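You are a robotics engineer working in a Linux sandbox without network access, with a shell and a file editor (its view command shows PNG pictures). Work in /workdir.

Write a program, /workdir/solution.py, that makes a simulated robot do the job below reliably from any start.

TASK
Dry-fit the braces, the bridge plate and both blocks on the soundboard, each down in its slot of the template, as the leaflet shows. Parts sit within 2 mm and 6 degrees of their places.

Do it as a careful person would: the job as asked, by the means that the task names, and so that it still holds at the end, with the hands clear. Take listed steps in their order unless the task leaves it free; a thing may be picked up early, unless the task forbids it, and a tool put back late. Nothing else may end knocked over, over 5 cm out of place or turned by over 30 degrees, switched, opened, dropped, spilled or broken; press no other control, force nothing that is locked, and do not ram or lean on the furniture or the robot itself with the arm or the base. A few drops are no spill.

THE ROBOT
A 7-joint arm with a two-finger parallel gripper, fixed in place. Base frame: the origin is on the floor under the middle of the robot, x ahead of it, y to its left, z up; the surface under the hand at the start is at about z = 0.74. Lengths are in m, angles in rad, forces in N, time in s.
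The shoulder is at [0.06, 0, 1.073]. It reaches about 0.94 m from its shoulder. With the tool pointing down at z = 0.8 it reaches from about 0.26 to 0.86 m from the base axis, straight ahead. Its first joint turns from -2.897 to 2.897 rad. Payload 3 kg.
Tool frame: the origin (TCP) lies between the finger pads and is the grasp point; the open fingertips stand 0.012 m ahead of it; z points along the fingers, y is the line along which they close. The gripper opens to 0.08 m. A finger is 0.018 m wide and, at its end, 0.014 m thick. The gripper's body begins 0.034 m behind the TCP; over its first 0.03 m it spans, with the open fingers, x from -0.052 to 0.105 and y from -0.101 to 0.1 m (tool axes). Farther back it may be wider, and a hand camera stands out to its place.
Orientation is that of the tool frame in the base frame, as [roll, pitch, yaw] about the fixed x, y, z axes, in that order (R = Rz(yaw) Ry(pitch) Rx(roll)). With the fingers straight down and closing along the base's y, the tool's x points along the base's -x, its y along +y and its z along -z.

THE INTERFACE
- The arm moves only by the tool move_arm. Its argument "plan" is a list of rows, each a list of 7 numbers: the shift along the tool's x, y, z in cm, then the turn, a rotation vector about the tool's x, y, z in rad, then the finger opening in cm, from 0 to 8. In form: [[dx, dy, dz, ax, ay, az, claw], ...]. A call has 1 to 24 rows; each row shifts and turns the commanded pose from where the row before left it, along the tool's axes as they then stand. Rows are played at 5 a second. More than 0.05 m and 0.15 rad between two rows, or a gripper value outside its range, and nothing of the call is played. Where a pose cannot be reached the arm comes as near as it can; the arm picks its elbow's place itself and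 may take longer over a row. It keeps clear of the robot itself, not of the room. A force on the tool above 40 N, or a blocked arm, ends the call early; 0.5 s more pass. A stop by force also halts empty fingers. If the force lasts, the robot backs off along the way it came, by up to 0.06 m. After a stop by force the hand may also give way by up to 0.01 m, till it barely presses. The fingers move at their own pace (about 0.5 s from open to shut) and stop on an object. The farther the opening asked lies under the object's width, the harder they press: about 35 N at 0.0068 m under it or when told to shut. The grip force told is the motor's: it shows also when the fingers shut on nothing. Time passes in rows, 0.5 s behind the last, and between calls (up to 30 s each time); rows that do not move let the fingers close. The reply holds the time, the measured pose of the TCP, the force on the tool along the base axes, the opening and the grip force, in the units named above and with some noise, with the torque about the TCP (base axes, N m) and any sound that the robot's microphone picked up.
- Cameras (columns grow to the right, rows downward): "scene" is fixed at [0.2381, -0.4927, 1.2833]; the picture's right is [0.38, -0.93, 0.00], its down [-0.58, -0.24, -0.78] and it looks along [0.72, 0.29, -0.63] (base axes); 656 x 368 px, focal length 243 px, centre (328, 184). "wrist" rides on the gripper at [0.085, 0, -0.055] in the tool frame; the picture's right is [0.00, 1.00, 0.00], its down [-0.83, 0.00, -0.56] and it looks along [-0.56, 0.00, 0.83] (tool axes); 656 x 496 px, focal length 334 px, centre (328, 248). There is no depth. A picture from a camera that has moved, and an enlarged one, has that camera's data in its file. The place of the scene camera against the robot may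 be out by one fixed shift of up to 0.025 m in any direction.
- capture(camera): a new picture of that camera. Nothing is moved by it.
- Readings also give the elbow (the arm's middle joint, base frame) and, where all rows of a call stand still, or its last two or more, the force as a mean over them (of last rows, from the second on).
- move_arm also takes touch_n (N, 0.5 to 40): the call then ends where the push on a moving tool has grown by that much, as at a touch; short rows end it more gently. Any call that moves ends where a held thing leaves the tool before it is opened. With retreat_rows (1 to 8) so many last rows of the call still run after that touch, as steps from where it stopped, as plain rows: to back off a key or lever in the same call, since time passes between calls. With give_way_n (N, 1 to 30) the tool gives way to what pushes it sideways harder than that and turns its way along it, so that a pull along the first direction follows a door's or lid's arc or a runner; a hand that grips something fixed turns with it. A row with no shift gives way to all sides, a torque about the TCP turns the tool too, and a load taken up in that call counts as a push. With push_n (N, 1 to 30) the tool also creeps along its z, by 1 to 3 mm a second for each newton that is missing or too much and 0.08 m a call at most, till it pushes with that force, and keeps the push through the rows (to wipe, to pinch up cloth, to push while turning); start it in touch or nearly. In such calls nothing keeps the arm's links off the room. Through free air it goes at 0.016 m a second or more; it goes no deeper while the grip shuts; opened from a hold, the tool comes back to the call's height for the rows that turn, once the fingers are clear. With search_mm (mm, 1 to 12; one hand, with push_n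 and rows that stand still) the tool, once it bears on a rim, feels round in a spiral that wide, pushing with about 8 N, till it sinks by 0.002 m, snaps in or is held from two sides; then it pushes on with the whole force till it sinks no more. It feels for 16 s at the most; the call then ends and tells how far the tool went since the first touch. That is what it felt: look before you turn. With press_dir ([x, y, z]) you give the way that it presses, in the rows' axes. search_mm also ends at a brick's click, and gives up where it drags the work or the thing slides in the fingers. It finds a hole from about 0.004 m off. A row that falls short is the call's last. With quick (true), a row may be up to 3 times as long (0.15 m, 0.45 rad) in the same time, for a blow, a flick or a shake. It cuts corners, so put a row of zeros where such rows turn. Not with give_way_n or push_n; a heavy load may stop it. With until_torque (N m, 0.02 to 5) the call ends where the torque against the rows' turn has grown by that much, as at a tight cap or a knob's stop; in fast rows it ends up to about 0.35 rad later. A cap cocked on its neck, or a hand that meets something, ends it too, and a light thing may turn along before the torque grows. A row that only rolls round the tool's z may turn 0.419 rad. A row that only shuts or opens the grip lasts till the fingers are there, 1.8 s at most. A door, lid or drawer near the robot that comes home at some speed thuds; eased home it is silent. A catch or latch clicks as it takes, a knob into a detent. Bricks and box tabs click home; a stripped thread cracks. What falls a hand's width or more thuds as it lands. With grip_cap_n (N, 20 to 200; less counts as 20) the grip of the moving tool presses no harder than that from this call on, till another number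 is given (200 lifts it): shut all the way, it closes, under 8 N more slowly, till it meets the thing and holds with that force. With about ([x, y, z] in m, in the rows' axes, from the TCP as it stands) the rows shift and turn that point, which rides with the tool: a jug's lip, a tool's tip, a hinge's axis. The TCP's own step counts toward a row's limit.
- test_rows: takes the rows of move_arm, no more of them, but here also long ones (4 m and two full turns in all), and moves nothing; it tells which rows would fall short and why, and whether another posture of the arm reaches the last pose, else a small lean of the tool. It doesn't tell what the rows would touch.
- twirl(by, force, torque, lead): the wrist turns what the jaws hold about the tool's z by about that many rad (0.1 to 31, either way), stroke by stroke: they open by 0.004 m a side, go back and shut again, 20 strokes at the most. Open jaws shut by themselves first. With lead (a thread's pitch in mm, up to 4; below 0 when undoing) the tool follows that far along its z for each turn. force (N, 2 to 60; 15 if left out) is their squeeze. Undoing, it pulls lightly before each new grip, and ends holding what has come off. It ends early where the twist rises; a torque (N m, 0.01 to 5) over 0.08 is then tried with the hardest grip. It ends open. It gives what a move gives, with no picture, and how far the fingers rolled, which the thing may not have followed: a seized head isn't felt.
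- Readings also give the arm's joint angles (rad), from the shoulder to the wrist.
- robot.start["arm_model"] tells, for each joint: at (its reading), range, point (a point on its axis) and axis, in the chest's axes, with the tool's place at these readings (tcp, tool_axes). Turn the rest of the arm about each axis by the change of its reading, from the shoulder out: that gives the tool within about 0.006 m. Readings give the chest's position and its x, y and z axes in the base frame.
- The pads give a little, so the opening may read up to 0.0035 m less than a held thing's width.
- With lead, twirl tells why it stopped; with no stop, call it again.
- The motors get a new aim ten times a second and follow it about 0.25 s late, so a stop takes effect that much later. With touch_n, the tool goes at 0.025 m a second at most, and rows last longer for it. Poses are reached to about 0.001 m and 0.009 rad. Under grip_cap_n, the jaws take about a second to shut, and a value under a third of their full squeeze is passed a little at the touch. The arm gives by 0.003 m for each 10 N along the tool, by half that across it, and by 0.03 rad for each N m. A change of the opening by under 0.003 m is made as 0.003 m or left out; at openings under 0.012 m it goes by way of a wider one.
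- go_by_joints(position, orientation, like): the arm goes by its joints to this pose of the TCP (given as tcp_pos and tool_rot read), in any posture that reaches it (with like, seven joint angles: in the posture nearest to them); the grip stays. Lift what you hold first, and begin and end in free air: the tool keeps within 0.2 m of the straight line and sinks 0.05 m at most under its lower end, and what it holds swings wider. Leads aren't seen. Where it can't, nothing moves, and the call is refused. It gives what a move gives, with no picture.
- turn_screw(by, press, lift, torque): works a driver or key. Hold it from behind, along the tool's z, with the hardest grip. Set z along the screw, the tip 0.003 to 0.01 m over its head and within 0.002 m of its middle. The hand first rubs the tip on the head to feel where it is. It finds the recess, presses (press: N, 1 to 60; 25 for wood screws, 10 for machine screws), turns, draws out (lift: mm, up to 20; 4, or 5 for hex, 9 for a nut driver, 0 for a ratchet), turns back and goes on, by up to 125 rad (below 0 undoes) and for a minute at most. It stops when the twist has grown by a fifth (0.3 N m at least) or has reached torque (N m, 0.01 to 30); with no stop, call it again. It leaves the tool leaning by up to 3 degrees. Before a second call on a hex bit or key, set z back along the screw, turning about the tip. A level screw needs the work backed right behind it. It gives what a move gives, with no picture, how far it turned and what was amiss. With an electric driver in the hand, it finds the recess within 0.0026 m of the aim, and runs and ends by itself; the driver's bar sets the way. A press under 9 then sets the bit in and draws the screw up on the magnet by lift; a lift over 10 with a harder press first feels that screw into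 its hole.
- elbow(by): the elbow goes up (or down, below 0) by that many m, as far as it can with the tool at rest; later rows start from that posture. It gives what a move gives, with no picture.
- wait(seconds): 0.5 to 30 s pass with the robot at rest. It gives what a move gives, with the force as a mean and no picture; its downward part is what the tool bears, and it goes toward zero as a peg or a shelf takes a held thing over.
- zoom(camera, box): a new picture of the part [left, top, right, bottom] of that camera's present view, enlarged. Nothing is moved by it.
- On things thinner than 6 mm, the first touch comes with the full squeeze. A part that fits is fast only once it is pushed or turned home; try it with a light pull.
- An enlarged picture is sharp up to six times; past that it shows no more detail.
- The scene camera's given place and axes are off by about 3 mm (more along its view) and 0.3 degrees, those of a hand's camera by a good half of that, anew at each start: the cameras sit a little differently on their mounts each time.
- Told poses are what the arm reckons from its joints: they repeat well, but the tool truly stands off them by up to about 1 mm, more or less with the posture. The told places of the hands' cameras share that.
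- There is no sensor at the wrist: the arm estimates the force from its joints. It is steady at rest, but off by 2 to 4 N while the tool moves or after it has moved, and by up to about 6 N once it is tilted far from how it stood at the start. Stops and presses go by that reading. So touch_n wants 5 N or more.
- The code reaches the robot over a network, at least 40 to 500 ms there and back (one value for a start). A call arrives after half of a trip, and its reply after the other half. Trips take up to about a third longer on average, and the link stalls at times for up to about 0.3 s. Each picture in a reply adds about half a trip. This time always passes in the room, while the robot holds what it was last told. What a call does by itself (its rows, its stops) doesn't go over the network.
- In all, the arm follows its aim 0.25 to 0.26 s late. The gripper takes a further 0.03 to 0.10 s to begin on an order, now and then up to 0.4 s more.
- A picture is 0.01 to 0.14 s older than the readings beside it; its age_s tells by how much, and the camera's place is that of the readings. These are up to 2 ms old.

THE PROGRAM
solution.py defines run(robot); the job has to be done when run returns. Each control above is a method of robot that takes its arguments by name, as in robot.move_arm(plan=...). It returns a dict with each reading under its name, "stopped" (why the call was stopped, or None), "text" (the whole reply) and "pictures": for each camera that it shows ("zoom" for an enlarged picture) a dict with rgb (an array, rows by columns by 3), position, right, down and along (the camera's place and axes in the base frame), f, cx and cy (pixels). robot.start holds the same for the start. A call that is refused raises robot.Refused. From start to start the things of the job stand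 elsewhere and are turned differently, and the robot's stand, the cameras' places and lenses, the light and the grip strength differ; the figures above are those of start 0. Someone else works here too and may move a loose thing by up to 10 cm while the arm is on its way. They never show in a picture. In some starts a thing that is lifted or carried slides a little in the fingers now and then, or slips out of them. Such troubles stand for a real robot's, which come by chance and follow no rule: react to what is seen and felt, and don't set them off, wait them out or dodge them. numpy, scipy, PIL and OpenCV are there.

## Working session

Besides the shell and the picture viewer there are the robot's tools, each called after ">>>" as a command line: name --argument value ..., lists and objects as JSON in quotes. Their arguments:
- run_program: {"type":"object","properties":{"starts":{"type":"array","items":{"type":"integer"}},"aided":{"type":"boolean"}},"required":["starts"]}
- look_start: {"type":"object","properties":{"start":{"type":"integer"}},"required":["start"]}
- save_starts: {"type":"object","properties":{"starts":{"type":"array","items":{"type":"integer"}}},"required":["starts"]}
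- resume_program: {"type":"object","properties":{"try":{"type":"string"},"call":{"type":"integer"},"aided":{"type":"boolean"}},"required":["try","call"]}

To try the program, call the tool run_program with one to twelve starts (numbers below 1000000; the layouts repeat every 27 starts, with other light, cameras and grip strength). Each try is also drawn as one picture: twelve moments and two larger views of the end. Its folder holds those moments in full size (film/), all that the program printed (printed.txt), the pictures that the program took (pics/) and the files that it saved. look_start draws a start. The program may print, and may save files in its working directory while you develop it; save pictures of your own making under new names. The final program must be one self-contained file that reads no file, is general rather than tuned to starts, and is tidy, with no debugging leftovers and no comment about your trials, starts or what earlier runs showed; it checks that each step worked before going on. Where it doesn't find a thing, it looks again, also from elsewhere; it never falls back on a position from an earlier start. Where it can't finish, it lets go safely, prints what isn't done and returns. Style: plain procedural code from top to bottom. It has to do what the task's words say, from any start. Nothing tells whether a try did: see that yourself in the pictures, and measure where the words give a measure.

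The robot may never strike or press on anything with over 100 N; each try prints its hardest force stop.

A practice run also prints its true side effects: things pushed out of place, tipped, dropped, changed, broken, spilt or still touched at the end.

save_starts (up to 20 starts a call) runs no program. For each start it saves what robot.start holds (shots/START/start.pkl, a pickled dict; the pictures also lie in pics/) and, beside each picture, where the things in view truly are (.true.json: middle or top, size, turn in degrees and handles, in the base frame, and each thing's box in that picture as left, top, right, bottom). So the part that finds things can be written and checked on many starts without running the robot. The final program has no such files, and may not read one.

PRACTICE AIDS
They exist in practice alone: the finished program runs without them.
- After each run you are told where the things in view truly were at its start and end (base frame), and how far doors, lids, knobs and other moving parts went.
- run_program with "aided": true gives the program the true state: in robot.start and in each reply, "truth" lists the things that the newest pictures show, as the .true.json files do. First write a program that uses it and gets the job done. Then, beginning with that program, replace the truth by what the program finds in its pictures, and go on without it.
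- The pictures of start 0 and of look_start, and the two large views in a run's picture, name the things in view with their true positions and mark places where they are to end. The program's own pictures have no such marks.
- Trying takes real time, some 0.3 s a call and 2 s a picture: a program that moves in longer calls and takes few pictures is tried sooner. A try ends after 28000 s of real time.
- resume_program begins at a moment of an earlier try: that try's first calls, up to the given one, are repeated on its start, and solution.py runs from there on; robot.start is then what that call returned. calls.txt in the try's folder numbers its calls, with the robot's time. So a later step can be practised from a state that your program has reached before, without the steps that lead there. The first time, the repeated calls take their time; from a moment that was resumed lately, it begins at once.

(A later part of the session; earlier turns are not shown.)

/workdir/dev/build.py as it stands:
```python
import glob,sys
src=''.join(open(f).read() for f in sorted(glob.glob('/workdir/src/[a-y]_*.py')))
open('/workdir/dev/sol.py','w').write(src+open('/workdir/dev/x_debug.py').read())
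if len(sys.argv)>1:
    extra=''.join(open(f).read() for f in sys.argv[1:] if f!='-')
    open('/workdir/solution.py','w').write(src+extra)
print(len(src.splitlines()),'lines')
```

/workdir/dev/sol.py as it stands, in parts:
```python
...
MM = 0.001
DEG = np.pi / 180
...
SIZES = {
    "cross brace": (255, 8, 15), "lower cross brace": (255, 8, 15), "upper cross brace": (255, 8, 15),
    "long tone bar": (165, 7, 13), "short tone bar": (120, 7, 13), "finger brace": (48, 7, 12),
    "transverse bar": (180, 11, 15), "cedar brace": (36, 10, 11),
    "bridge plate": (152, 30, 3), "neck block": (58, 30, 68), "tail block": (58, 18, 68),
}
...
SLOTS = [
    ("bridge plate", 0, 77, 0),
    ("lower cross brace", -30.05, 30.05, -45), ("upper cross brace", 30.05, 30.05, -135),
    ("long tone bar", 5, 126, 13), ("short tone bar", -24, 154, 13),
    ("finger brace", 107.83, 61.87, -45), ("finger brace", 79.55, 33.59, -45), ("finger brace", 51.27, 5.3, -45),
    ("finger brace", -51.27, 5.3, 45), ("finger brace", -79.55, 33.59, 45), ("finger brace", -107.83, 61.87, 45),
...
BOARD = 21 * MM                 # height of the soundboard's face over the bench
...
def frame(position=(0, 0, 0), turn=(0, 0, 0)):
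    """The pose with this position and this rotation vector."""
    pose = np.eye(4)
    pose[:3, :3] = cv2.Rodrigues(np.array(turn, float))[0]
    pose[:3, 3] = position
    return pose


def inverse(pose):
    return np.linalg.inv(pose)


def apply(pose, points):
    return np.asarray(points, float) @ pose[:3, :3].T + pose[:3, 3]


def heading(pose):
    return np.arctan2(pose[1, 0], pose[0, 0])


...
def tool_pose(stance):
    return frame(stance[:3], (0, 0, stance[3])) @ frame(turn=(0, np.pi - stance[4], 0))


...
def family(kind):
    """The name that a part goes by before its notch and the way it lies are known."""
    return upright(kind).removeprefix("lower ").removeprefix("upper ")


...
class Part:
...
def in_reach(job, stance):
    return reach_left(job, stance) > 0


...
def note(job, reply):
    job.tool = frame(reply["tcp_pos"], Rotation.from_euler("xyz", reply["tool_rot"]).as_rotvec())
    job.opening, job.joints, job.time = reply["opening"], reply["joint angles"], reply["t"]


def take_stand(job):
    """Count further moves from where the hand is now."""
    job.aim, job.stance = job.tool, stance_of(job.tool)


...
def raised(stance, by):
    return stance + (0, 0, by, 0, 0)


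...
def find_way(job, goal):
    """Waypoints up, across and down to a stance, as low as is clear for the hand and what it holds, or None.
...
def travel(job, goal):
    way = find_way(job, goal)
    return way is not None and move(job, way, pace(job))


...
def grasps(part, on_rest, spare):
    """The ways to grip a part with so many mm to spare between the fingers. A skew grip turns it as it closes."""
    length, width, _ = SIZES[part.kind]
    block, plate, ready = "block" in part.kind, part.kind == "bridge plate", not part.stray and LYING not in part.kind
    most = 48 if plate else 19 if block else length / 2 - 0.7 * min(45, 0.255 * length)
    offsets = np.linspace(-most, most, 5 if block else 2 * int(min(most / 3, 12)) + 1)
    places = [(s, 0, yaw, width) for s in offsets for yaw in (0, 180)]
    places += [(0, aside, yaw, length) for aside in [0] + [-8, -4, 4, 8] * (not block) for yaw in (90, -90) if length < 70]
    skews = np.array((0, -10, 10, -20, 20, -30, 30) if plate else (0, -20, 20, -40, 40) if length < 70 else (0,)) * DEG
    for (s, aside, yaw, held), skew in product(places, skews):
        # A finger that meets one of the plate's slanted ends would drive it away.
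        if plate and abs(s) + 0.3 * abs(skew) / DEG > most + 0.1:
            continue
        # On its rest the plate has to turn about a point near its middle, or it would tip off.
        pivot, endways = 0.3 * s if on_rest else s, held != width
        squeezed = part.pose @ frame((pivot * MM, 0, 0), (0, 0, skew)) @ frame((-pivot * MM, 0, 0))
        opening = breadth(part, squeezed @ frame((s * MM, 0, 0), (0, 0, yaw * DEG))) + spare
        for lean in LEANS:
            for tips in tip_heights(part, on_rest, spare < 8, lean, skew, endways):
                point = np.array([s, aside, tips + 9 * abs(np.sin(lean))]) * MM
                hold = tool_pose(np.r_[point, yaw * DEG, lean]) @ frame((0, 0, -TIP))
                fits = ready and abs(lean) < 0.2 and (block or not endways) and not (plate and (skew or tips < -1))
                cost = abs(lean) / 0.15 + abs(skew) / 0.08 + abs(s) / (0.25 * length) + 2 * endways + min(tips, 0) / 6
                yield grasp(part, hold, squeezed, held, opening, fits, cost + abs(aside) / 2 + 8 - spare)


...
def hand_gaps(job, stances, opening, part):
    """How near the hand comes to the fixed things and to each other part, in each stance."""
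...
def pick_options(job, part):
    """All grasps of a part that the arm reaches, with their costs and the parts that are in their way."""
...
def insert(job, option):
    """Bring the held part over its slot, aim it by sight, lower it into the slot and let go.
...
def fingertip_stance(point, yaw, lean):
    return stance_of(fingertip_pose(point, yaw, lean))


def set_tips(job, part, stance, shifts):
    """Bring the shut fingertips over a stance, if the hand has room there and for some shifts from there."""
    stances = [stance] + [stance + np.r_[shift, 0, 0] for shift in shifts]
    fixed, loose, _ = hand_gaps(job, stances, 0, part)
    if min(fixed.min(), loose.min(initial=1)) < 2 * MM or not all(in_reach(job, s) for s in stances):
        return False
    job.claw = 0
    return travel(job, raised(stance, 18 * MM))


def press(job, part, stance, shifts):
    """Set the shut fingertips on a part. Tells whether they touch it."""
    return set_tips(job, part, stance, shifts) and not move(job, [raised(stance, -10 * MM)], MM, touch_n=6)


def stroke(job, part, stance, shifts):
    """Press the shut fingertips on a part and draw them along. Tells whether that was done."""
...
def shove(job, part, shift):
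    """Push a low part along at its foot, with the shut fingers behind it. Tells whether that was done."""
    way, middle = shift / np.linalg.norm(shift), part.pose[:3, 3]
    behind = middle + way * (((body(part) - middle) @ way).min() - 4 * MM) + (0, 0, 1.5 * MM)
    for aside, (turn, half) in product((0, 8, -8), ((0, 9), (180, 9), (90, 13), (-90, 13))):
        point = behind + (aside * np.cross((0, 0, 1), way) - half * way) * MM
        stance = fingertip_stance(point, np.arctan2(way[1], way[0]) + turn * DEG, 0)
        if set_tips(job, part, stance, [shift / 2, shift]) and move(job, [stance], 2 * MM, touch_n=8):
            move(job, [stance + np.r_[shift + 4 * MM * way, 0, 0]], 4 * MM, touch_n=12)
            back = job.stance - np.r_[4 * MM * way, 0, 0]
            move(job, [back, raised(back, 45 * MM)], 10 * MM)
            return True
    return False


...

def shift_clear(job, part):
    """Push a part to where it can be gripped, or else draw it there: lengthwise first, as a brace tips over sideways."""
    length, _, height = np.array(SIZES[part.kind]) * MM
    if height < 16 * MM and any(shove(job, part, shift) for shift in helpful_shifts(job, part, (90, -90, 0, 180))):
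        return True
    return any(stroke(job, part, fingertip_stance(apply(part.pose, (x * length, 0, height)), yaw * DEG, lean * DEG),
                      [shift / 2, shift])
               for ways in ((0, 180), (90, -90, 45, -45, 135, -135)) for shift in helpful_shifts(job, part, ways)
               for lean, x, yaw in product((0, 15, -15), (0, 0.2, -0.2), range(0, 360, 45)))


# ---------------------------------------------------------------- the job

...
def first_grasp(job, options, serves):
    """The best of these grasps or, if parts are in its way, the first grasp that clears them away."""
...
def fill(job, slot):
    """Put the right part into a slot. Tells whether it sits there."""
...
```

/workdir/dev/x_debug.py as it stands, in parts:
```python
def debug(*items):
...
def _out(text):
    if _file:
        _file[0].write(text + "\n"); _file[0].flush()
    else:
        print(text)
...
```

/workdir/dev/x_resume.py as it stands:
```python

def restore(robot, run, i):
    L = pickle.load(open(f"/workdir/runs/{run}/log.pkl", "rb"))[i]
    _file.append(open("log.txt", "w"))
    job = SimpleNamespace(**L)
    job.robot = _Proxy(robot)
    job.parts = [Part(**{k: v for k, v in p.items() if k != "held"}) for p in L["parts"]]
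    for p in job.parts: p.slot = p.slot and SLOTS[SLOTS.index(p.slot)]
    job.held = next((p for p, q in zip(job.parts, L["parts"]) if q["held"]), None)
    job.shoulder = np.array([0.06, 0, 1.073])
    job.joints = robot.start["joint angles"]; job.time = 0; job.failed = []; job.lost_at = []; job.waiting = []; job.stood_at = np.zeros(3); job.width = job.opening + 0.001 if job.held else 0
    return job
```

```bash
cd /workdir; grep -v "^    #" runs/074*/log.txt | grep -v "^board\|  stray" | cut -c1-130 | tr '\n' ';' | sed 's/  pic /p/g; s/slot (/\nslot (/g' | cut -c1-2500; grep "^    #" runs/074*/log.txt | awk '{split($2,a,"="); d=a[2]-p; if (d>20) print $1,$2,d; p=a[2]}' | tr '\n' ';'
```

```text
p0;
slot ('finger brace',);FAULT True;p1;p2;TRUTH finger T(fing [-1  0] z-21/-21 t0) [('tail block', 0)];found finger brace [-60.2 -218.4 -21.0 | -0.0 -0.0 -0.1] False;p3;  back? 0.61 0.38;
slot ('finger brace', 107.83, 61.87, -45);plan finger brace [0.0 -9.7 14.6 | -123.1 -123.1 -8.6] 23.99 False;p4;not confirmed;p5;p6;TRUTH finger T(fing [1 0] z-21/-21 t0) [('tail block', 0)];found finger brace [-60.1 -218.6 -21.0 | 0.0 -0.0 -180.0] False;p7;  back? 0.56 0.39;plan finger brace [-0.0 9.7 14.6 | 123.1 123.1 -8.6] 23.76 False;p8;plan finger brace [0.0 -0.0 16.8 | -180.0 0.0 0.0] 0.52 True;p9;p10;held [-0.4 -0.4 0.0 | 0.0 -0.0 0.0] 0.43 1.00 [1 1];down [-0.9 0.0 -0.5 | -0.3 0.2 0.0];p11;seated finger T(fing [1 1] z0/0 t0) [0.5 0.5 0.0 | -0.0 0.0 -0.0] 0.71 0.54 1.00;RESULT True;
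slot ('cedar brace',);FAULT True;p12;p13;TRUTH cedar  T(ceda [1 2] z-21/-21 t0) [('tail block', 0)];found cedar brace [-164.1 -60.8 -21.0 | -0.0 -0.0 90.0] False;p14;  back? 1.00 0.56;
slot ('cedar brace', 52, -91, 90);no plan;p15;p16;TRUTH cedar  T(ceda [0 2] z-21/-21 t0) [('tail block', 0)];found cedar brace [-164.1 -60.7 -21.0 | -0.0 0.0 90.2] False;p17;  back? 0.99 0.62;no plan;p18;p19;TRUTH cedar  T(ceda [1 2] z-21/-21 t0) [('tail block', 0)];found cedar brace [-164.0 -60.8 -21.0 | -0.0 0.0 90.0] False;p20;  back? 1.00 0.64;no plan;p21;p22;TRUTH cedar  T(ceda [0 2] z-21/-21 t0) [('tail block', 0)];found cedar brace [-164.1 -60.8 -21.0 | 0.0 0.0 90.2] False;no plan;p23;p24;TRUTH cedar  T(ceda [1 1] z-21/-21 t0) [('tail block', 0)];found cedar brace [-164.2 -60.9 -21.0 | -0.0 -0.0 90.1] False;no plan;p25;p26;TRUTH cedar  T(ceda [1 2] z-21/-21 t0) [('tail block', 0)];found cedar brace [-164.1 -61.0 -21.0 | -0.0 -0.0 90.1] False;no plan;p27;p28;TRUTH cedar  T(ceda [1 2] z-21/-21 t0) [('tail block', 0)];found cedar brace [-164.0 -60.9 -21.0 | 0.0 0.0 90.0] False;no plan;p29;p30;TRUTH cedar  T(ceda [1 2] z-21/-21 t0) [('tail block', 0)];found cedar brace [-164.1 -61.0 -21.0 | 0.0 0.0 90.1] False;no plan;p31;p32;TRUTH cedar  T(ceda [0 1] z-21/-21 t0) [('tail block', 0)];found cedar brace [-164.2 -60.8 -21.0 | -0.0 0.0 90.1] False;no plan;p33;p34;TRUTH cedar  T(ceda [0 1] z-21/-21 t0) [('tail block', 0)];found cedar brace [-164.2 -60.6 -21.0 | -0.0 0.0 90.2] False;no plan;p35;p36;TRUTH cedar  T(ceda [0 2] z-21/-21 t0) [('tail block', 0)];found cedar brace [-164.1 -60.7 -21.0 | -0.0 0.0 90.1] False;no plan;p37;p38;TRUTH cedar  T(ceda [1 1] z-21/-21 t0) [('tail block', 0)];found cedar brace [-164.2 -60.9 -21.0 | -0.0 0.0 90.0] False;no plan;p39;p40;TRUTH cedar  T(ceda [1 1] z-21/-21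 t0) [('tail block', 0)];found cedar brace [-164.2 -60.9 -21.0 | -0.0 -0.0 90.1] False;no plan;p41;p42;TRUTH cedar  T(ceda [1 1] z-21/-21 t0) [('tail block', 0)];found cedar brace [-164.3 -60.9 -21.0 | -0.0 -0.0 90.1] False;no plan;p43;p44;TRUTH cedar  T(ceda [0 2] z-21/-21 t0) [('tail block', 0)];found cedar brace [-164.1 -60.6 -21.0 | -0.0 0.0 90.2] False;RESULT False;
slot ('short tone bar',);FAULT False;p45;p46;TRUTH short  T(shor [0 1] z-21/-21 t0) [('tail block', 0)];found short tone bar [-196.7 59.9 -20.9 | -0.0 -0.0 90.1] False;p47;  back? 1.00 0.54;
slot ('short tone bar', -24, 154, 13);plan short tone bar [-0.0 0.0 16.8 | 0.0 180.0 0.0] 0.58 True;p48;p49;held [0.0 0.3 0.0 | 0.0 0.0 0.0] 0.63 1.00 [1 1];down [0.2 -0.3 -0.1 | -0.3 0.1 0.1];p50;seated short  T(shor [-1  0] z0/0 t0) [-0.5 0.1 0.0 | 0.0 0.0 0.2] 0.64 0.59 1.00;RESULT True;
slot ('cross brace',);FAULT False;p51;p52;TRUTH cross  T(lowe [1 1] z-21/-21 t0) [('tail block', 0)];found cross brace [106.9 310.0 -21.0 | -0.0 0.0 174.6] False;p53;  back? 0.99 0.59;p54;
slot ('lower cross brace', -30.05, 30.05, -45);plan lower cross brace [16.0 0.0 16.8 | 0.0 180.0 0.0] 12.25 False;p55;plan lower cross brace [-48.0 0.0 16.8 | 0.0 180.0 0.0] 1.28 True;p56;p57;held [0.1 0.4 0.0 | 0.0 0.0 0.2] 0.67 1.00 [1 0];down [0.4 -0.5 0.9 | -0.0 0.2 0.0];STOP<3: it sank and bears again, or is held from t>;feel [-0.8 -0.5 -0.1];p58;seated lower  T(lowe [ 0 -1] z0/0 t0) [-0.2 -0.5 0.0 | 0.0 -0.0 0.0] 0.55 0.59 0.98;RESULT True;
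slot ('long tone bar',);FAULT True;p59;p60;TRUTH long t T(long [-1  0] z-21/-21 t0) [('tail block', 0)];found long tone bar [27.6 249.4 -20.9 | -0.0 -0.0 -0.0] False;p61;  back? 0.42 0.36;
slot ('long tone bar', 5, 126, 13);no plan;p62;p63;TRUTH long t T(long [-1  0] z-21/-21 t0) [('tail block', 0)];found long tone bar [27.8 249.2 -20.9 | -0.0 -0.0 -0.1] False;p64;  back? 0.36 0.34;no plan;p65;p66;TRUTH long t T(long [-1  0] z-21/-21 t0) [('tail block', 0)];found long tone bar [27.9 249.3 -20.9 | -0.0 -0.0 -0.1] False;p67;  back? 0.42 0.34;no plan;p68;p69;TRUTH long t T(long [-1  0] z-21/-21 t0) [('tail block', 0)];found long tone bar [27.6 249.2 -21.0 | -0.0 -0.0 -0.1] False;no plan;p70;p71;TRUTH long t T(long [-1  0] z-21/-21 t0) [('tail block', 0)];found long tone bar [27.7 249.1 -20.9 | -0.0 -0.0 -0.1] False;no plan;p72;p73;TRUTH long t T(long [-1  0] z-21/-21 t0) [('tail block', 0)];found long tone bar [28.0 249.3 -20.9 | -0.0 -0.0 -0.1] False;no plan;p74;p75;TRUTH long t T(long [-1  0] z-21/-21 t0) [('tail block', 0)];found long tone bar [27.7 249.3 -21.0 | -0.0 -0.0 -0.1] False;no plan;p76;p77;TRUTH long t T(long [-1  0] z-21/-21 t0) [('tail block', 0)];found long tone bar [27.8 249.2 -20.9 | -0.0 -0.0 -0.0] False;no plan;p78;p79;TRUTH long t T(long [-1  0] z-21/-21 t0) [('tail block', 0)];found long tone bar [27.7 249.2 -20.9 | -0.0 -0.0 -0.1] False;no plan;p80;p81;TRUTH long t T(long [0 0] z-21/-21 t0) [('tail block', 0)];found long tone bar [27.5 249.1 -20.9 | -0.0 -0.0 -0.1] False;no plan;p82;p83;TRUTH long t T(long [-1  0] z-21/-21 t0) [('tail block', 0)];found long tone bar [27.7 249.0 -21.0 | -0.0 -0.0 -0.1] False;no plan;
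#2 t=61.0 61;#81 t=291.7 33.1;#87 t=331.4 33;#93 t=371.1 33.1;#97 t=406.1 32;#101 t=441.8 32.2;#105 t=476.9 32.1;#109 t=512.4 32.3;#113 t=547.9 32.3;#117 t=583.6 32.3;#121 t=618.7 32;#125 t=654.2 32.2;#129 t=689.8 32.3;#133 t=725.5 32.3;#137 t=761.0 32.3;#141 t=799.1 35.1;#237 t=1061.3 34;#243 t=1103.6 34.1;#249 t=1145.8 34.1;#253 t=1181.1 32.1;#257 t=1216.5 32;#261 t=1251.7 32;#265 t=1287.2 32.1;#269 t=1322.5 32.1;#273 t=1358.1 32.3;#277 t=1393.6 32.1;
```

```bash
cd /workdir; cp -r src src_v9; python3 - <<'E'
p='/workdir/src/h_hand.py'
s=open(p).read()
old=s[s.index('def set_tips('):s.index('def press(')]
new='''def tips_have_room(job, part, stance, shifts):
    """Whether the hand, with shut fingers at a part, has room in a stance and for some shifts from there."""
    stances = [stance] + [stance + np.r_[shift, 0, 0] for shift in shifts]
    if not all(in_reach(job, s) for s in stances):
        return False
    fixed, loose, _ = hand_gaps(job, stances, 0, part)
    return min(fixed.min(), loose.min(initial=1)) > 1.2 * MM


def set_tips(job, part, stance, shifts):
    """Bring the shut fingertips over a stance, if they have room for their work there."""
    if not tips_have_room(job, part, stance, shifts):
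        return False
    job.claw = 0
    return travel(job, raised(stance, 18 * MM))


'''
s=s.replace(old,new)
s=s.replace("product((0, 8, -8), ((0, 9), (180, 9), (90, 13), (-90, 13)))","product((0, 8, -8, 10.5, -10.5), ((0, 9), (180, 9), (90, 13), (-90, 13)))")
old=s[s.index('def shift_clear('):]
new='''def shift_clear(job, part):
    """Push a part to where it can be gripped, or else draw it there: not sideways at first, as a brace tips over then."""
    length, _, height = np.array(SIZES[part.kind]) * MM
    if height < 16 * MM and any(shove(job, part, shift) for shift in helpful_shifts(job, part, (90, -90, 0, 180))):
        return True
    stances = [fingertip_stance(apply(part.pose, (x * length, y * MM, height)), heading(part.pose) + yaw * DEG, lean * DEG)
               for y, lean, x, yaw in product((0, 8, -8, 10, -10), (0, 15, -15), (0, 0.2, -0.2), range(0, 360, 45))]
    stances = [s for s in stances if tips_have_room(job, part, s, [])][:40]
    return bool(stances) and any(stroke(job, part, stance, [shift / 2, shift])
                                 for ways in ((0, 180, 25, -25, 155, -155), (90, -90))
                                 for shift in helpful_shifts(job, part, ways) for stance in stances)
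'''
s=s.replace(old,new)
open(p,'w').write(s)
p='/workdir/src/g_plan.py'
s=open(p).read()
s=s.replace("[0] + [-8, -4, 4, 8] * (not block)","[0] + [-10, -8, -4, 4, 8, 10] * (not block)")
open(p,'w').write(s)
E
python3 dev/build.py
cat > dev/t_wall.py <<'E'
import sys,time,pickle
sys.path.insert(0,'/workdir/dev')
import sol
from sol import *
def load(run,i):
    L = pickle.load(open(f"/workdir/runs/{run}/log.pkl", "rb"))[i]
    job = SimpleNamespace(**L)
    job.parts = [Part(**{k: v for k, v in p.items() if k != "held"}) for p in L["parts"]]
    job.held=None; job.shoulder = np.array([0.06, 0, 1.073]); job.failed=[]; job.waiting=[]; job.lost_at=[]
    return job
def fake_travel(job,goal):
    print('   travel',(inverse(job.board)@tool_pose(goal))[:3,3].round(4)*1000,(goal[3:]/DEG).round(), find_way(job,goal) is not None); return True
def fake_move(job,w,step=0,**k):
    print('   move',[((inverse(job.board)@tool_pose(g))[:3,3]*1000).round(1).tolist() for g in w],k); 
    job.stance=w[-1]; job.tool=tool_pose(w[-1])
    return k.get('touch_n')!=6
sol.travel,sol.move=fake_travel,fake_move
for kind,x,y,t in [("cedar brace",-164.1,-60.8,90),("long tone bar",27.6,249.4,0),("short tone bar",-163.5,60,90),("finger brace",-163,100,90),("finger brace",-60,-218,0),("transverse bar",0,-220.5,0),("cross brace",-164,0,90)]:
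    job=load('074_start34',13)
    job.parts=[p for p in job.parts if not(family(p.kind) in ('cross brace',) )]
    part=Part(kind,job.board@frame((x*MM,y*MM,-BOARD),(0,0,t*DEG))); job.parts.append(part)
    t0=time.time(); o=first_grasp(job,pick_options(job,part),[]); print(kind,x,y,'grasp',o and (o.part.kind,round(o.cost,1)),round(time.time()-t0,1))
    t0=time.time(); print('  ',shift_clear(job,part),round(time.time()-t0,1))
E
timeout 550 python3 dev/t_wall.py
```

```text
1568 lines
cedar brace -164.1 -60.8 grasp ('cedar brace', np.float64(11.4)) 2.1
   travel [-174.6  -95.8   10.5] [-0.  0.] True
   move [[-174.6, -95.8, -7.5]] {'touch_n': 8}
   move [[-174.6, -66.8, -7.5]] {'touch_n': 12}
   move [[-174.6, -70.8, -7.5], [-174.6, -70.8, 37.5]] {}
   True 3.5
long tone bar 27.6 249.4 grasp None 1.5
   travel [ 27.6 257.4  22. ] [90.  0.] True
   move [[27.6, 257.4, -6.0]] {'touch_n': 6}
   move [[27.6, 257.4, -7.0], [-17.7, 278.5, -7.0], [-63.0, 299.7, -7.0]] {'touch_n': 25}
   move [[-63.0, 299.7, 38.0]] {}
   True 30.6
short tone bar -163.5 60 grasp None 1.6
   travel [-174.   -17.    10.5] [180.   0.] True
   move [[-174.0, -17.0, -7.5]] {'touch_n': 8}
   move [[-174.0, 207.0, -7.5]] {'touch_n': 12}
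   move [[-174.0, 203.0, -7.5], [-174.0, 203.0, 37.5]] {}
   True 18.6
finger brace -163 100 grasp None 2.6
   travel [-173.5   59.    10.5] [180.   0.] True
   move [[-173.5, 59.0, -7.5]] {'touch_n': 8}
   move [[-173.5, 88.0, -7.5]] {'touch_n': 12}
   move [[-173.5, 84.0, -7.5], [-173.5, 84.0, 37.5]] {}
   True 4.8
finger brace -60 -218 grasp ('finger brace', np.float64(11.3)) 3.7
   travel [-101.  -228.5   10.5] [90.  0.] True
   move [[-101.0, -228.5, -7.5]] {'touch_n': 8}
   move [[-72.0, -228.5, -7.5]] {'touch_n': 12}
   move [[-76.0, -228.5, -7.5], [-76.0, -228.5, 37.5]] {}
   True 6.6
transverse bar 0 -220.5 grasp None 1.2
   travel [   0.  -226.1   25.9] [-90.  15.] True
   move [[0.0, -226.1, -2.1]] {'touch_n': 6}
   move [[0.0, -226.1, -3.1], [-75.0, -226.1, -3.1], [-150.0, -226.1, -3.1]] {'touch_n': 25}
   move [[-150.0, -226.1, 41.9]] {}
   True 19.6
cross brace -164 0 grasp None 1.8
   travel [-174.5 -144.5   10.5] [-0.  0.] True
   move [[-174.5, -144.5, -7.5]] {'touch_n': 8}
   move [[-174.5, 79.5, -7.5]] {'touch_n': 12}
   move [[-174.5, 75.5, -7.5], [-174.5, 75.5, 37.5]] {}
   True 17.1
```

```bash
cd /workdir; cat > dev/x_par.py <<'E'
EXP=("064_start34",5,[("cedar brace",-165,-60,90,(1,0)),("short tone bar",-163.5,-20,90,(1,0)),("long tone bar",30,248.5,0,(0,-1)),("finger brace",-163.5,100,90,(1,0))])
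_t0 -= 1900
ATTEMPTS = 6
E
python3 dev/build.py dev/x_debug.py dev/x_par.py dev/x_resume.py dev/x_fault.py dev/x_exp8.py
```

```text
1568 lines
```

>>> resume_program --try "064_start34" --call 19 --aided true

```text
start 34: the program ran to its end; ended at 366 s after 131 calls; force stops 0; side effects: none; picture: runs/075_start34/film.png
truly, at the start (base frame, m): lower cross brace middle [0.692, 0.189, 0.748], turned -2.0 degrees; upper cross brace middle [0.641, 0.244, 0.747], turned 2.0 degrees; transverse bar middle [0.729, 0.3, 0.747], turned 0.0 degrees; long tone bar middle [0.653, 0.339, 0.746], turned 2.0 degrees; short tone bar middle [0.646, 0.391, 0.746], turned 11.0 degrees; finger brace middle [0.452, -0.222, 0.746], turned -10.0 degrees; finger brace middle [0.683, -0.344, 0.746], turned 27.0 degrees; finger brace middle [0.517, -0.341, 0.746], turned -24.0 degrees; finger brace middle [0.581, -0.388, 0.746], turned 4.0 degrees; finger brace middle [0.463, -0.394, 0.746], turned 13.0 degrees; finger brace middle [0.696, -0.397, 0.746], turned 2.0 degrees; cedar brace middle [0.476, -0.434, 0.745], turned -13.0 degrees; cedar brace middle [0.64, -0.478, 0.745], turned -13.0 degrees; cedar brace middle [0.544, -0.493, 0.745], turned -26.0 degrees; cedar brace middle [0.754, -0.527, 0.745], turned -11.0 degrees; neck block middle [0.793, -0.354, 0.774], turned -94.0 degrees
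truly, at the end (base frame, m): lower cross brace middle [0.692, 0.189, 0.748], turned -2.0 degrees; upper cross brace middle [0.641, 0.244, 0.747], turned 2.0 degrees; transverse bar middle [0.729, 0.3, 0.747], turned 0.0 degrees; long tone bar middle [0.67, 0.042, 0.767], turned 13.0 degrees; short tone bar middle [0.641, 0.069, 0.767], turned 13.0 degrees; finger brace middle [0.773, -0.022, 0.767], turned -45.0 degrees; finger brace middle [0.683, -0.344, 0.746], turned 27.0 degrees; finger brace middle [0.517, -0.341, 0.746], turned -24.0 degrees; finger brace middle [0.581, -0.388, 0.746], turned 4.0 degrees; finger brace middle [0.463, -0.394, 0.746], turned 13.0 degrees; finger brace middle [0.696, -0.397, 0.746], turned 2.0 degrees; cedar brace middle [0.717, -0.176, 0.766], turned -90.0 degrees; cedar brace middle [0.64, -0.478, 0.745], turned -13.0 degrees; cedar brace middle [0.544, -0.493, 0.745], turned -26.0 degrees; cedar brace middle [0.754, -0.527, 0.745], turned -11.0 degrees; neck block middle [0.793, -0.354, 0.774], turned -94.0 degrees
```

```bash
cd /workdir; grep -v "^    #" runs/075*/log.txt | grep -v "^board\|  stray" | cut -c1-130 | tr '\n' ';' | sed 's/  pic /p/g; s/slot (/\nslot (/g' | cut -c1-2000
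```

```text
p0;
slot ('cedar brace',);FAULT True;p1;p2;TRUTH cedar  T(ceda [0 2] z-21/-21 t0) [('tail block', 0)];found cedar brace [-164.1 -59.2 -21.0 | -0.0 0.0 90.2] False;p3;  back? 1.00 0.71;
slot ('cedar brace', 52, -91, 90);plan cedar brace [-0.0 10.0 13.5 | 127.3 127.3 -0.0] 23.57 False;p4;plan cedar brace [-0.0 0.0 16.8 | 0.0 180.0 0.0] 0.00 True;p5;p6;held [-0.8 -0.9 -0.0 | 0.0 0.0 0.1] 0.45 1.00 [1 1];down [1.1 0.5 -0.2 | -0.3 0.0 -0.0];p7;seated cedar  T(ceda [0 1] z0/0 t0) [-0.4 0.6 -0.0 | -0.0 0.0 0.3] 0.82 0.58 1.00;RESULT True;
slot ('short tone bar',);FAULT False;p8;p9;TRUTH short  T(shor [0 1] z-21/-21 t0) [('tail block', 0)];found short tone bar [-196.6 -20.6 -20.9 | 0.0 0.0 90.0] False;p10;  back? 1.00 0.57;
slot ('short tone bar', -24, 154, 13);plan short tone bar [-0.0 0.0 16.8 | 0.0 180.0 0.0] 0.57 True;p11;p12;held [-0.3 0.4 -0.0 | 0.0 0.0 -0.4] 0.63 1.00 [1 1];down [-0.1 -0.3 -0.1 | -0.5 -0.0 -0.1];p13;seated short  T(shor [-1  0] z0/0 t0) [-0.5 0.0 0.0 | 0.0 0.0 0.4] 0.67 0.59 1.00;RESULT True;
slot ('long tone bar',);FAULT None;p14;p15;TRUTH long t T(long [-1 -1] z-21/-21 t0) [('tail block', 0)];found long tone bar [-12.3 424.9 -20.9 | -0.0 -0.0 2.1] False;p16;  back? 1.00 0.51;
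slot ('long tone bar', 5, 126, 13);plan long tone bar [-4.4 0.0 16.8 | 0.0 180.0 0.0] 0.17 True;p17;p18;held [0.1 -0.6 0.0 | -0.0 0.0 -0.2] 0.76 0.99 [1 1];down [0.1 0.0 -0.5 | 0.1 0.0 -0.0];p19;seated long t T(long [-1  1] z0/0 t0) [-0.4 0.5 0.0 | 0.0 0.0 0.0] 0.66 0.70 1.00;RESULT True;
slot ('finger brace',);FAULT False;p20;p21;TRUTH finger T(fing [1 0] z-21/-21 t0) [('tail block', 0)];found finger brace [-243.0 -55.3 -21.0 | 0.0 0.0 161.8] False;p22;  back? 1.00 0.59;
slot ('finger brace', 107.83, 61.87, -45);plan finger brace [-1.7 0.0 17.9 | 179.6 -0.0 12.6] 1.09 True;p23;p24;held [0.3 -0.3 0.0 | -0.0 -0.0 -0.1] 0.42 1.00 [1 1];down [-0.3 0.4 0.4 | 0.1 -0.1 -0.2];STOP<3: it sank and bears again, or is held from t>;feel [ 0.8  0.  -0.3];p25;seated finger T(fing [1 0] z0/0 t0) [0.4 -0.4 0.0 | -0.0 -0.0 0.1] 0.56 0.54 1.00;RESULT True;
slot ('end',);
```

```bash
cd /workdir; python3 -c "
import pickle
L=pickle.load(open('runs/074_start34/log.pkl','rb'))
print(L[61]['call'], [ (p['kind'],p['slot'] is not None) for p in L[62]['parts']])"; grep -n "pic 61" -B2 -A3 runs/074_start34/log.txt | cut -c1-120; sed -n 250,258p runs/074_start34/calls.txt | cut -c1-100; head -3 runs/074_start34/calls.txt | cut -c1-100
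```

```text
236 [('cedar brace', False), ('cedar brace', False), ('cedar brace', False), ('tail block', False), ('neck block', False), ('bridge plate', False), ('finger brace', False), ('finger brace', False), ('finger brace', False), ('finger brace', False), ('finger brace', False), ('cross brace', False), ('transverse bar', False), ('finger brace', True), ('cedar brace', False), ('short tone bar', True), ('lower cross brace', True)]
469-found long tone bar [27.6 249.4 -20.9 | -0.0 -0.0 -0.0] False
470-    #235 t=1027.3 move 13  -> [693.7 123.1 857.5] op=79.6 g=0 F=[ 0.  0. -1.] q=[-0.3  0.6  0.5  1.9 -0.3  0.7 -1.2]
471:  pic 61
472-  back? 0.42 0.36
473-slot ('long tone bar', 5, 126, 13)
474-no plan
250 1019.4 s move_arm
251 1019.6 s capture
252 1022.6 s move_arm
253 1022.9 s capture
254 1027.3 s move_arm
255 1027.5 s capture
256 1061.3 s move_arm
257 1061.6 s capture
258 1064.7 s move_arm
1 4.8 s move_arm
2 6.3 s move_arm
3 10.0 s move_arm
```

```bash
cd /workdir; cat > dev/x_exp9.py <<'E'

def run(robot):
    job = restore(robot, "074_start34", 62); note(job, robot.start); take_stand(job)
    try:
        slot = SLOTS[3]
        job.parts.append(Part("long tone bar", job.board @ frame((27.6 * MM, 249.4 * MM, -BOARD))))
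        debug("slot", ("x",))
        _out("RESULT %s" % fill(job, slot))
    except Exception:
        print(traceback.format_exc())
E
printf '_t0 -= 2100\nATTEMPTS = 6\n' > dev/x_par.py; python3 dev/build.py dev/x_debug.py dev/x_par.py dev/x_resume.py dev/x_fault.py dev/x_exp9.py
```

```text
1568 lines
```

>>> resume_program --try "074_start34" --call 255 --aided true

```text
start 34: the program ran to its end; ended at 1418 s after 76 calls; force stops 0; side effects: none; picture: runs/076_start34/film.png
truly, at the start (base frame, m): lower cross brace middle [0.692, 0.189, 0.748], turned -2.0 degrees; upper cross brace middle [0.641, 0.244, 0.747], turned 2.0 degrees; transverse bar middle [0.729, 0.3, 0.747], turned 0.0 degrees; long tone bar middle [0.653, 0.339, 0.746], turned 2.0 degrees; short tone bar middle [0.646, 0.391, 0.746], turned 11.0 degrees; finger brace middle [0.452, -0.222, 0.746], turned -10.0 degrees; finger brace middle [0.683, -0.344, 0.746], turned 27.0 degrees; finger brace middle [0.517, -0.341, 0.746], turned -24.0 degrees; finger brace middle [0.581, -0.388, 0.746], turned 4.0 degrees; finger brace middle [0.463, -0.394, 0.746], turned 13.0 degrees; finger brace middle [0.696, -0.397, 0.746], turned 2.0 degrees; cedar brace middle [0.476, -0.434, 0.745], turned -13.0 degrees; cedar brace middle [0.64, -0.478, 0.745], turned -13.0 degrees; cedar brace middle [0.544, -0.493, 0.745], turned -26.0 degrees; cedar brace middle [0.754, -0.527, 0.745], turned -11.0 degrees; neck block middle [0.793, -0.354, 0.774], turned -94.0 degrees
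truly, at the end (base frame, m): lower cross brace middle [0.635, -0.055, 0.768], turned -45.0 degrees; upper cross brace middle [0.641, 0.245, 0.747], turned 2.0 degrees; transverse bar middle [0.729, 0.3, 0.747], turned 0.0 degrees; long tone bar middle [0.69, 0.168, 0.746], turned 0.0 degrees; short tone bar middle [0.641, 0.069, 0.767], turned 13.0 degrees; finger brace middle [0.452, -0.222, 0.746], turned -10.0 degrees; finger brace middle [0.683, -0.344, 0.746], turned 27.0 degrees; finger brace middle [0.517, -0.341, 0.746], turned -24.0 degrees; finger brace middle [0.772, -0.023, 0.767], turned -45.0 degrees; finger brace middle [0.463, -0.394, 0.746], turned 13.0 degrees; finger brace middle [0.696, -0.397, 0.746], turned 2.0 degrees; cedar brace middle [0.5, -0.145, 0.746], turned -90.0 degrees; cedar brace middle [0.64, -0.478, 0.745], turned -13.0 degrees; cedar brace middle [0.544, -0.493, 0.745], turned -26.0 degrees; cedar brace middle [0.754, -0.527, 0.745], turned -11.0 degrees; neck block middle [0.793, -0.354, 0.774], turned -94.0 degrees
```

```bash
cd /workdir; cat runs/076*/log.txt | grep -v "^board\|  stray" | sed 's/ q=.*\] *//' | cut -c1-130 | head -70
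```

```text
slot ('x',)
slot ('long tone bar', 5, 126, 13)
no plan
    #1 t=1059.7 move 6  -> [692.6 173.3 784.2] op=0.0 g=23 F=[ 1. -0. -2.]
    #2 t=1064.8 move 24 {'touch_n': 6} -> [693.6 173.1 766.1] op=0.0 g=23 F=[ 0. -0. -0.]STOP stopped in row 22: the force on the 
    #3 t=1070.3 move 24 {'touch_n': 25} -> [612.4 209.  764.9] op=0.0 g=23 F=[ 1.  1. -2.]
    #4 t=1071.7 move 3 {'touch_n': 25} -> [602.4 213.9 765.1] op=0.0 g=23 F=[ 1.  2. -1.]
    #5 t=1073.4 move 5  -> [602.2 214.2 809.6] op=0.0 g=23 F=[ 0.  0. -2.]
    #6 t=1077.4 move 16  -> [695.1 163.8 931.2] op=79.6 g=0 F=[ 1. -1.  0.]
  pic 0
    #8 t=1081.2 move 6  -> [717.3 170.  823.4] op=79.6 g=0 F=[ 0. -1.  0.]
  pic 1
TRUTH long t T(long [ 0 -1] z-21/-21 t0) [('tail block', 0)]
found long tone bar [21.4 250.9 -21.0 | 0.0 -0.0 -0.1] False
    #10 t=1085.9 move 13  -> [687.2 124.7 858.3] op=79.6 g=0 F=[-1.  0. -1.]
  pic 2
  back? 0.47 0.30
no plan
    #12 t=1117.3 move 6  -> [687.8 171.2 785.8] op=0.0 g=24 F=[ 0.  2. -2.]
    #13 t=1122.3 move 24 {'touch_n': 6} -> [687.2 170.5 768. ] op=0.0 g=24 F=[ 1.  2. -1.]STOP stopped in row 21: the force on the
    #14 t=1127.8 move 24 {'touch_n': 25} -> [607.1 209.7 767.4] op=0.0 g=25 F=[ 2.  1. -2.]
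    #15 t=1129.1 move 3 {'touch_n': 25} -> [596.7 214.7 767.4] op=0.0 g=24 F=[ 2.  1. -2.]
    #16 t=1130.9 move 5  -> [596.3 214.  812.2] op=0.0 g=24 F=[ 0.  0. -2.]
    #17 t=1135.0 move 17  -> [687.7 166.6 931.5] op=79.6 g=0 F=[ 1. -1. -1.]
  pic 3
    #19 t=1138.2 move 5  -> [713.1 169.6 848.8] op=79.6 g=0 F=[ 2. -0.  1.]
  pic 4
TRUTH long t T(long [-1  0] z-21/-21 t0) [('tail block', 0)]
found long tone bar [21.2 250.9 -21.0 | -0.0 -0.0 -0.0] False
    #21 t=1142.9 move 13  -> [687.5 125.2 858.2] op=79.6 g=0 F=[ 2.  1. -2.]
  pic 5
  back? 0.49 0.26
no plan
    #23 t=1173.4 move 6  -> [687.2 172.5 785.2] op=0.0 g=25 F=[ 2.  2. -2.]
    #24 t=1178.2 move 24 {'touch_n': 6} -> [687.1 171.7 768. ] op=0.0 g=24 F=[ 1.  2. -1.]STOP stopped in row 20: the force on the
    #25 t=1183.8 move 24 {'touch_n': 25} -> [606.5 209.7 767. ] op=0.0 g=24 F=[ 2.  0. -1.]
    #26 t=1185.1 move 3 {'touch_n': 25} -> [596.7 214.7 767.3] op=0.0 g=24 F=[ 3.  1. -2.]
    #27 t=1186.8 move 5  -> [596.4 214.1 812. ] op=0.0 g=24 F=[ 2.  1. -2.]
    #28 t=1191.0 move 17  -> [688.1 167.4 932. ] op=80.0 g=0 F=[ 2. -1. -1.]
  pic 6
    #30 t=1194.2 move 5  -> [711.  171.  848.4] op=80.0 g=0 F=[ 1. -0. -1.]
  pic 7
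TRUTH long t T(long [-1 -1] z-21/-21 t0) [('tail block', 0)]
found long tone bar [17.8 251.7 -21.0 | -0.0 -0.0 -0.0] False
    #32 t=1198.8 move 13  -> [683.6 125.6 858.3] op=80.0 g=0 F=[ 2.  0. -2.]
  pic 8
  back? 0.62 0.33
no plan
    #34 t=1228.7 move 6  -> [683.9 173.3 785.8] op=0.0 g=24 F=[ 2.  1. -1.]
    #35 t=1233.8 move 24 {'touch_n': 6} -> [683.6 172.2 767.9] op=0.0 g=24 F=[ 1.  2. -1.]STOP stopped in row 21: the force on the
    #36 t=1239.3 move 24 {'touch_n': 25} -> [603.1 210.3 767.2] op=0.0 g=24 F=[ 1.  2. -2.]
    #37 t=1240.7 move 3 {'touch_n': 25} -> [593.  215.2 767.3] op=0.0 g=24 F=[ 2.  2. -1.]
    #38 t=1242.4 move 5  -> [592.7 214.2 812. ] op=0.0 g=24 F=[ 1.  1. -2.]
    #39 t=1246.6 move 17  -> [684.6 166.7 932.1] op=80.0 g=0 F=[ 1. -1. -0.]
  pic 9
    #41 t=1249.9 move 5  -> [706.2 170.  847.7] op=80.0 g=0 F=[ 1. -1.  1.]
  pic 10
TRUTH long t T(long [-1  0] z-21/-21 t0) [('tail block', 0)]
found long tone bar [16.0 252.1 -21.0 | 0.0 -0.0 0.1] False
    #43 t=1254.7 move 13  -> [682.2 126.1 858. ] op=80.0 g=0 F=[ 2.  1. -1.]
  pic 11
  back? 0.54 0.26
no plan
    #45 t=1284.1 move 6  -> [682.4 173.3 785.6] op=0.0 g=24 F=[ 1.  1. -1.]
    #46 t=1289.1 move 24 {'touch_n': 6} -> [681.9 172.8 767.7] op=0.0 g=24 F=[ 1.  2. -0.]STOP stopped in row 21: the force on the
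    #47 t=1292.8 move 15 {'touch_n': 25} -> [726.2 194.  766.6] op=0.0 g=24 F=[ 1.  1. -2.]
    #48 t=1294.6 move 5  -> [726.3 194.  811.5] op=0.0 g=24 F=[ 1.  1. -2.]
    #49 t=1298.8 move 17  -> [683.3 167.7 931.5] op=80.0 g=0 F=[ 2. -1.  1.]
  pic 12
    #51 t=1302.2 move 5  -> [709.3 170.7 848.7] op=80.0 g=0 F=[ 3. -1.  2.]
```

```bash
cd /workdir; grep -h -A1 "op=0.0.*STOP stopped" runs/06[4-9]*/log.txt runs/07[0-2]*/log.txt | grep -B1 "touch_n': 25" | grep -v "^--" | sed 's/ q=.*\] *//; s/stopped in//; s/: the force.*//' | cut -c1-120 | head -60
```

```text
    #107 t=284.3 move 24 {'touch_n': 6} -> [515.1 466.5 761.8] op=0.0 g=31 F=[-1. -1. -2.]STOP  row 22
    #108 t=286.8 move 8 {'touch_n': 25} -> [514.8 487.4 755.4] op=0.0 g=30 F=[-2.  0. -2.]
    #115 t=307.1 move 24 {'touch_n': 6} -> [515.  466.7 761.6] op=0.0 g=31 F=[-2.  0.  0.]STOP  row 22
    #116 t=309.7 move 8 {'touch_n': 25} -> [514.6 486.8 756.4] op=0.0 g=31 F=[ 2. -1. -1.]
    #123 t=329.9 move 24 {'touch_n': 6} -> [516.3 462.1 762. ] op=0.0 g=22 F=[-0.  1. -0.]STOP  row 21
    #124 t=332.5 move 8 {'touch_n': 25} -> [516.  483.1 756.1] op=0.0 g=21 F=[-0.  0. -1.]
    #131 t=352.5 move 24 {'touch_n': 6} -> [517.  456.3 761.8] op=0.0 g=31 F=[ 0.  0. -2.]STOP  row 22
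    #132 t=355.1 move 8 {'touch_n': 25} -> [515.7 477.8 755.8] op=0.0 g=31 F=[ 0.  1. -0.]
    #307 t=816.9 move 24 {'touch_n': 6} -> [ 630.2 -369.2  764.4] op=0.0 g=24 F=[ 0. -0.  0.]STOP  row 22
    #308 t=819.9 move 11 {'touch_n': 25} -> [ 610.4 -388.2  757.6] op=0.0 g=24 F=[-0. -1. -1.]
    #315 t=840.4 move 24 {'touch_n': 6} -> [ 626.6 -375.7  764.4] op=0.0 g=23 F=[0. 0. 0.]STOP  row 22
    #316 t=843.3 move 11 {'touch_n': 25} -> [ 608.3 -394.5  757.4] op=0.0 g=23 F=[1. 0. 0.]
    #323 t=862.9 move 24 {'touch_n': 6} -> [ 633.3 -371.4  764.5] op=0.0 g=24 F=[ 1. -0.  1.]STOP  row 22
    #324 t=865.8 move 11 {'touch_n': 25} -> [ 615.1 -386.1  764.3] op=0.0 g=24 F=[ 4.  3. 11.]
    #333 t=888.0 move 24 {'touch_n': 6} -> [ 613.5 -386.4  764.8] op=0.0 g=24 F=[ 1. -1.  1.]STOP  row 22
    #334 t=890.9 move 11 {'touch_n': 25} -> [ 592.7 -401.8  757.2] op=0.0 g=25 F=[ 1. -0. -1.]
    #341 t=909.4 move 24 {'touch_n': 6} -> [ 620.4 -381.7  764.7] op=0.0 g=24 F=[0. 0. 0.]STOP  row 23
    #342 t=912.4 move 11 {'touch_n': 25} -> [ 598.1 -396.7  757.3] op=0.0 g=24 F=[ 1. -1.  0.]
    #292 t=722.4 move 24 {'touch_n': 6} -> [ 566.3 -333.2  760.6] op=0.0 g=20 F=[0. 0. 2.]STOP  row 22
    #293 t=724.6 move 7 {'touch_n': 25} -> [ 573.6 -315.9  755.2] op=0.0 g=19 F=[-0. -2.  2.]
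    #300 t=744.9 move 24 {'touch_n': 6} -> [ 566.7 -333.2  760.8] op=0.0 g=13 F=[-0.  1.  3.]STOP  row 21
    #301 t=747.0 move 7 {'touch_n': 25} -> [ 574.  -317.2  755.3] op=0.0 g=13 F=[-2. -0.  1.]
    #308 t=767.4 move 24 {'touch_n': 6} -> [ 565.1 -335.8  760.7] op=0.0 g=20 F=[-1.  0.  2.]STOP  row 22
    #309 t=769.5 move 7 {'touch_n': 25} -> [ 572.8 -318.9  755.4] op=0.0 g=20 F=[-0.  0.  1.]
    #316 t=789.5 move 24 {'touch_n': 6} -> [ 565.1 -335.8  760.7] op=0.0 g=20 F=[-3. -1.  5.]STOP  row 21
    #317 t=791.7 move 7 {'touch_n': 25} -> [ 572.7 -317.6  755.5] op=0.0 g=20 F=[-1. -1.  1.]
    #326 t=818.6 move 24 {'touch_n': 6} -> [ 566.  -333.4  760.6] op=0.0 g=19 F=[ 0. -1.  3.]STOP  row 21
    #327 t=820.7 move 7 {'touch_n': 25} -> [ 573.5 -316.9  756.1] op=0.0 g=18 F=[-1. -1.  3.]
    #334 t=841.2 move 24 {'touch_n': 6} -> [ 565.4 -334.4  760.7] op=0.0 g=18 F=[-0.  1.  3.]STOP  row 21
    #335 t=843.3 move 7 {'touch_n': 25} -> [ 572.7 -317.6  755.2] op=0.0 g=19 F=[-1. -0.  1.]
    #342 t=864.2 move 24 {'touch_n': 6} -> [ 565.  -335.5  760.9] op=0.0 g=17 F=[0. 0. 2.]STOP  row 22
    #343 t=866.3 move 7 {'touch_n': 25} -> [ 571.8 -317.7  755. ] op=0.0 g=17 F=[ 0. -1.  1.]
    #456 t=1183.2 move 24 {'touch_n': 6} -> [ 564.4 -334.6  760.6] op=0.0 g=19 F=[-1.  0.  3.]STOP  row 22
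    #457 t=1185.4 move 7 {'touch_n': 25} -> [ 571.9 -317.4  755.5] op=0.0 g=20 F=[-2.  0.  2.]
    #464 t=1205.0 move 24 {'touch_n': 6} -> [ 565.3 -334.   760.7] op=0.0 g=13 F=[-1. -1.  3.]STOP  row 21
    #465 t=1207.1 move 7 {'touch_n': 25} -> [ 571.9 -316.7  755.3] op=0.0 g=14 F=[-0. -2.  0.]
    #472 t=1227.1 move 24 {'touch_n': 6} -> [ 565.7 -332.8  760.9] op=0.0 g=20 F=[-0. -1.  3.]STOP  row 21
    #473 t=1229.2 move 7 {'touch_n': 25} -> [ 572.9 -315.1  755.8] op=0.0 g=19 F=[-0. -2.  1.]
    #496 t=1287.9 move 24 {'touch_n': 6} -> [ 581.2 -357.5  760.8] op=0.0 g=20 F=[-1.  1.  2.]STOP  row 21
    #497 t=1290.1 move 7 {'touch_n': 25} -> [ 594.9 -345.3  755.2] op=0.0 g=21 F=[-2.  0.  0.]
    #504 t=1309.2 move 24 {'touch_n': 6} -> [ 550.5 -381.1  760.8] op=0.0 g=18 F=[-1.  1.  2.]STOP  row 22
    #505 t=1311.3 move 7 {'touch_n': 25} -> [ 534.  -389.9  755.3] op=0.0 g=18 F=[-0.  1.  1.]
    #512 t=1329.2 move 24 {'touch_n': 6} -> [ 553.3 -377.8  760.7] op=0.0 g=20 F=[-3.  1.  2.]STOP  row 21
    #513 t=1331.3 move 7 {'touch_n': 25} -> [ 537.6 -387.3  755.2] op=0.0 g=20 F=[-1.  0.  2.]
    #520 t=1348.9 move 24 {'touch_n': 6} -> [ 557.9 -375.8  760.6] op=0.0 g=20 F=[-2. -1.  3.]STOP  row 21
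    #521 t=1351.2 move 7 {'touch_n': 25} -> [ 541.1 -383.9  755.7] op=0.0 g=21 F=[-1.  1.  1.]
    #544 t=1412.3 move 24 {'touch_n': 6} -> [ 556.4 -376.5  760.6] op=0.0 g=20 F=[-2.  0.  3.]STOP  row 20
    #545 t=1414.4 move 7 {'touch_n': 25} -> [ 539.5 -384.5  755.7] op=0.0 g=20 F=[-1.  0.  2.]
    #552 t=1432.5 move 24 {'touch_n': 6} -> [ 560.1 -374.4  760.7] op=0.0 g=21 F=[-1. -2.  2.]STOP  row 22
    #553 t=1434.6 move 7 {'touch_n': 25} -> [ 542.9 -384.   755.5] op=0.0 g=20 F=[-1. -0.  2.]
    #560 t=1452.6 move 24 {'touch_n': 6} -> [ 559.6 -375.2  761. ] op=0.0 g=17 F=[-1. -0.  4.]STOP  row 21
    #561 t=1454.7 move 7 {'touch_n': 25} -> [ 543.5 -384.2  755.6] op=0.0 g=17 F=[-0.  0.  1.]
    #568 t=1473.3 move 24 {'touch_n': 6} -> [ 558.8 -376.7  760.8] op=0.0 g=19 F=[-1.  0.  3.]STOP  row 23
    #569 t=1475.4 move 7 {'touch_n': 25} -> [ 541.8 -384.7  755.7] op=0.0 g=19 F=[0. 0. 1.]
    #576 t=1493.0 move 24 {'touch_n': 6} -> [ 564.2 -372.5  760.6] op=0.0 g=19 F=[-0. -1.  4.]STOP  row 21
    #577 t=1495.2 move 7 {'touch_n': 25} -> [ 549.2 -384.1  755.3] op=0.0 g=20 F=[-0.  1.  1.]
    #584 t=1513.4 move 24 {'touch_n': 6} -> [ 563.4 -373.6  760.8] op=0.0 g=20 F=[-2. -1.  2.]STOP  row 21
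    #585 t=1515.5 move 7 {'touch_n': 25} -> [ 548.8 -384.4  755.7] op=0.0 g=20 F=[0. 0. 2.]
    #592 t=1533.8 move 24 {'touch_n': 6} -> [ 568.2 -370.2  760.8] op=0.0 g=20 F=[-2.  1.  2.]STOP  row 20
    #593 t=1535.9 move 7 {'touch_n': 25} -> [ 552.8 -380.4  755.3] op=0.0 g=21 F=[-0.  1.  1.]
```

```bash
cd /workdir; cat > dev/build.py <<'E'
import glob,sys,re
src=''.join(open(f).read() for f in sorted(glob.glob('/workdir/src/[a-y]_*.py')))
open('/workdir/dev/sol.py','w').write(src+open('/workdir/dev/x_debug.py').read())
if sys.argv[1:]==['-']:
    src=''.join(l for l in src.splitlines(True) if not re.match(r'\s*debug\(',l))
    assert 'debug' not in src
    compile(src,'solution.py','exec')
    open('/workdir/solution.py','w').write(src)
elif len(sys.argv)>1:
    open('/workdir/solution.py','w').write(src+''.join(open(f).read() for f in sys.argv[1:]))
print(len(src.splitlines()),'lines')
E
python3 dev/build.py -; cat > dev/lint.py <<'E'
import ast,builtins,sys
src=open('/workdir/solution.py').read(); tree=ast.parse(src)
loads={n.id for n in ast.walk(tree) if isinstance(n,ast.Name) and isinstance(n.ctx,ast.Load)}
top=set()
for n in tree.body:
    if isinstance(n,(ast.FunctionDef,ast.ClassDef)): top.add(n.name)
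    elif isinstance(n,(ast.Import,ast.ImportFrom)): top|={(a.asname or a.name) for a in n.names}
    else: top|={m.id for m in ast.walk(n) if isinstance(m,ast.Name) and isinstance(m.ctx,ast.Store)}
print('unused top',top-loads)
for f in tree.body:
    if isinstance(f,ast.FunctionDef):
        st={m.id for m in ast.walk(f) if isinstance(m,ast.Name) and isinstance(m.ctx,ast.Store)}|{a.arg for m in ast.walk(f) if isinstance(m,ast.arguments) for a in m.args+([m.vararg] if m.vararg else [])+([m.kwarg] if m.kwarg else [])}|{m.name for m in ast.walk(f) if isinstance(m,(ast.FunctionDef,ast.ExceptHandler)) and m is not f and m.name}
        ld={m.id for m in ast.walk(f) if isinstance(m,ast.Name) and isinstance(m.ctx,ast.Load)}
        if st-ld-{'_'}: print(f.name,'unused',st-ld-{'_'})
        if ld-st-top-set(dir(builtins)): print(f.name,'undefined',ld-st-top-set(dir(builtins)))
print('long lines',[(i+1,len(l)) for i,l in enumerate(src.splitlines()) if len(l)>124])
E
python3 dev/lint.py
```

```text
1552 lines
unused top {'_', 'run'}
locate_held unused {'share'}
long lines [(897, 129), (921, 132)]
```

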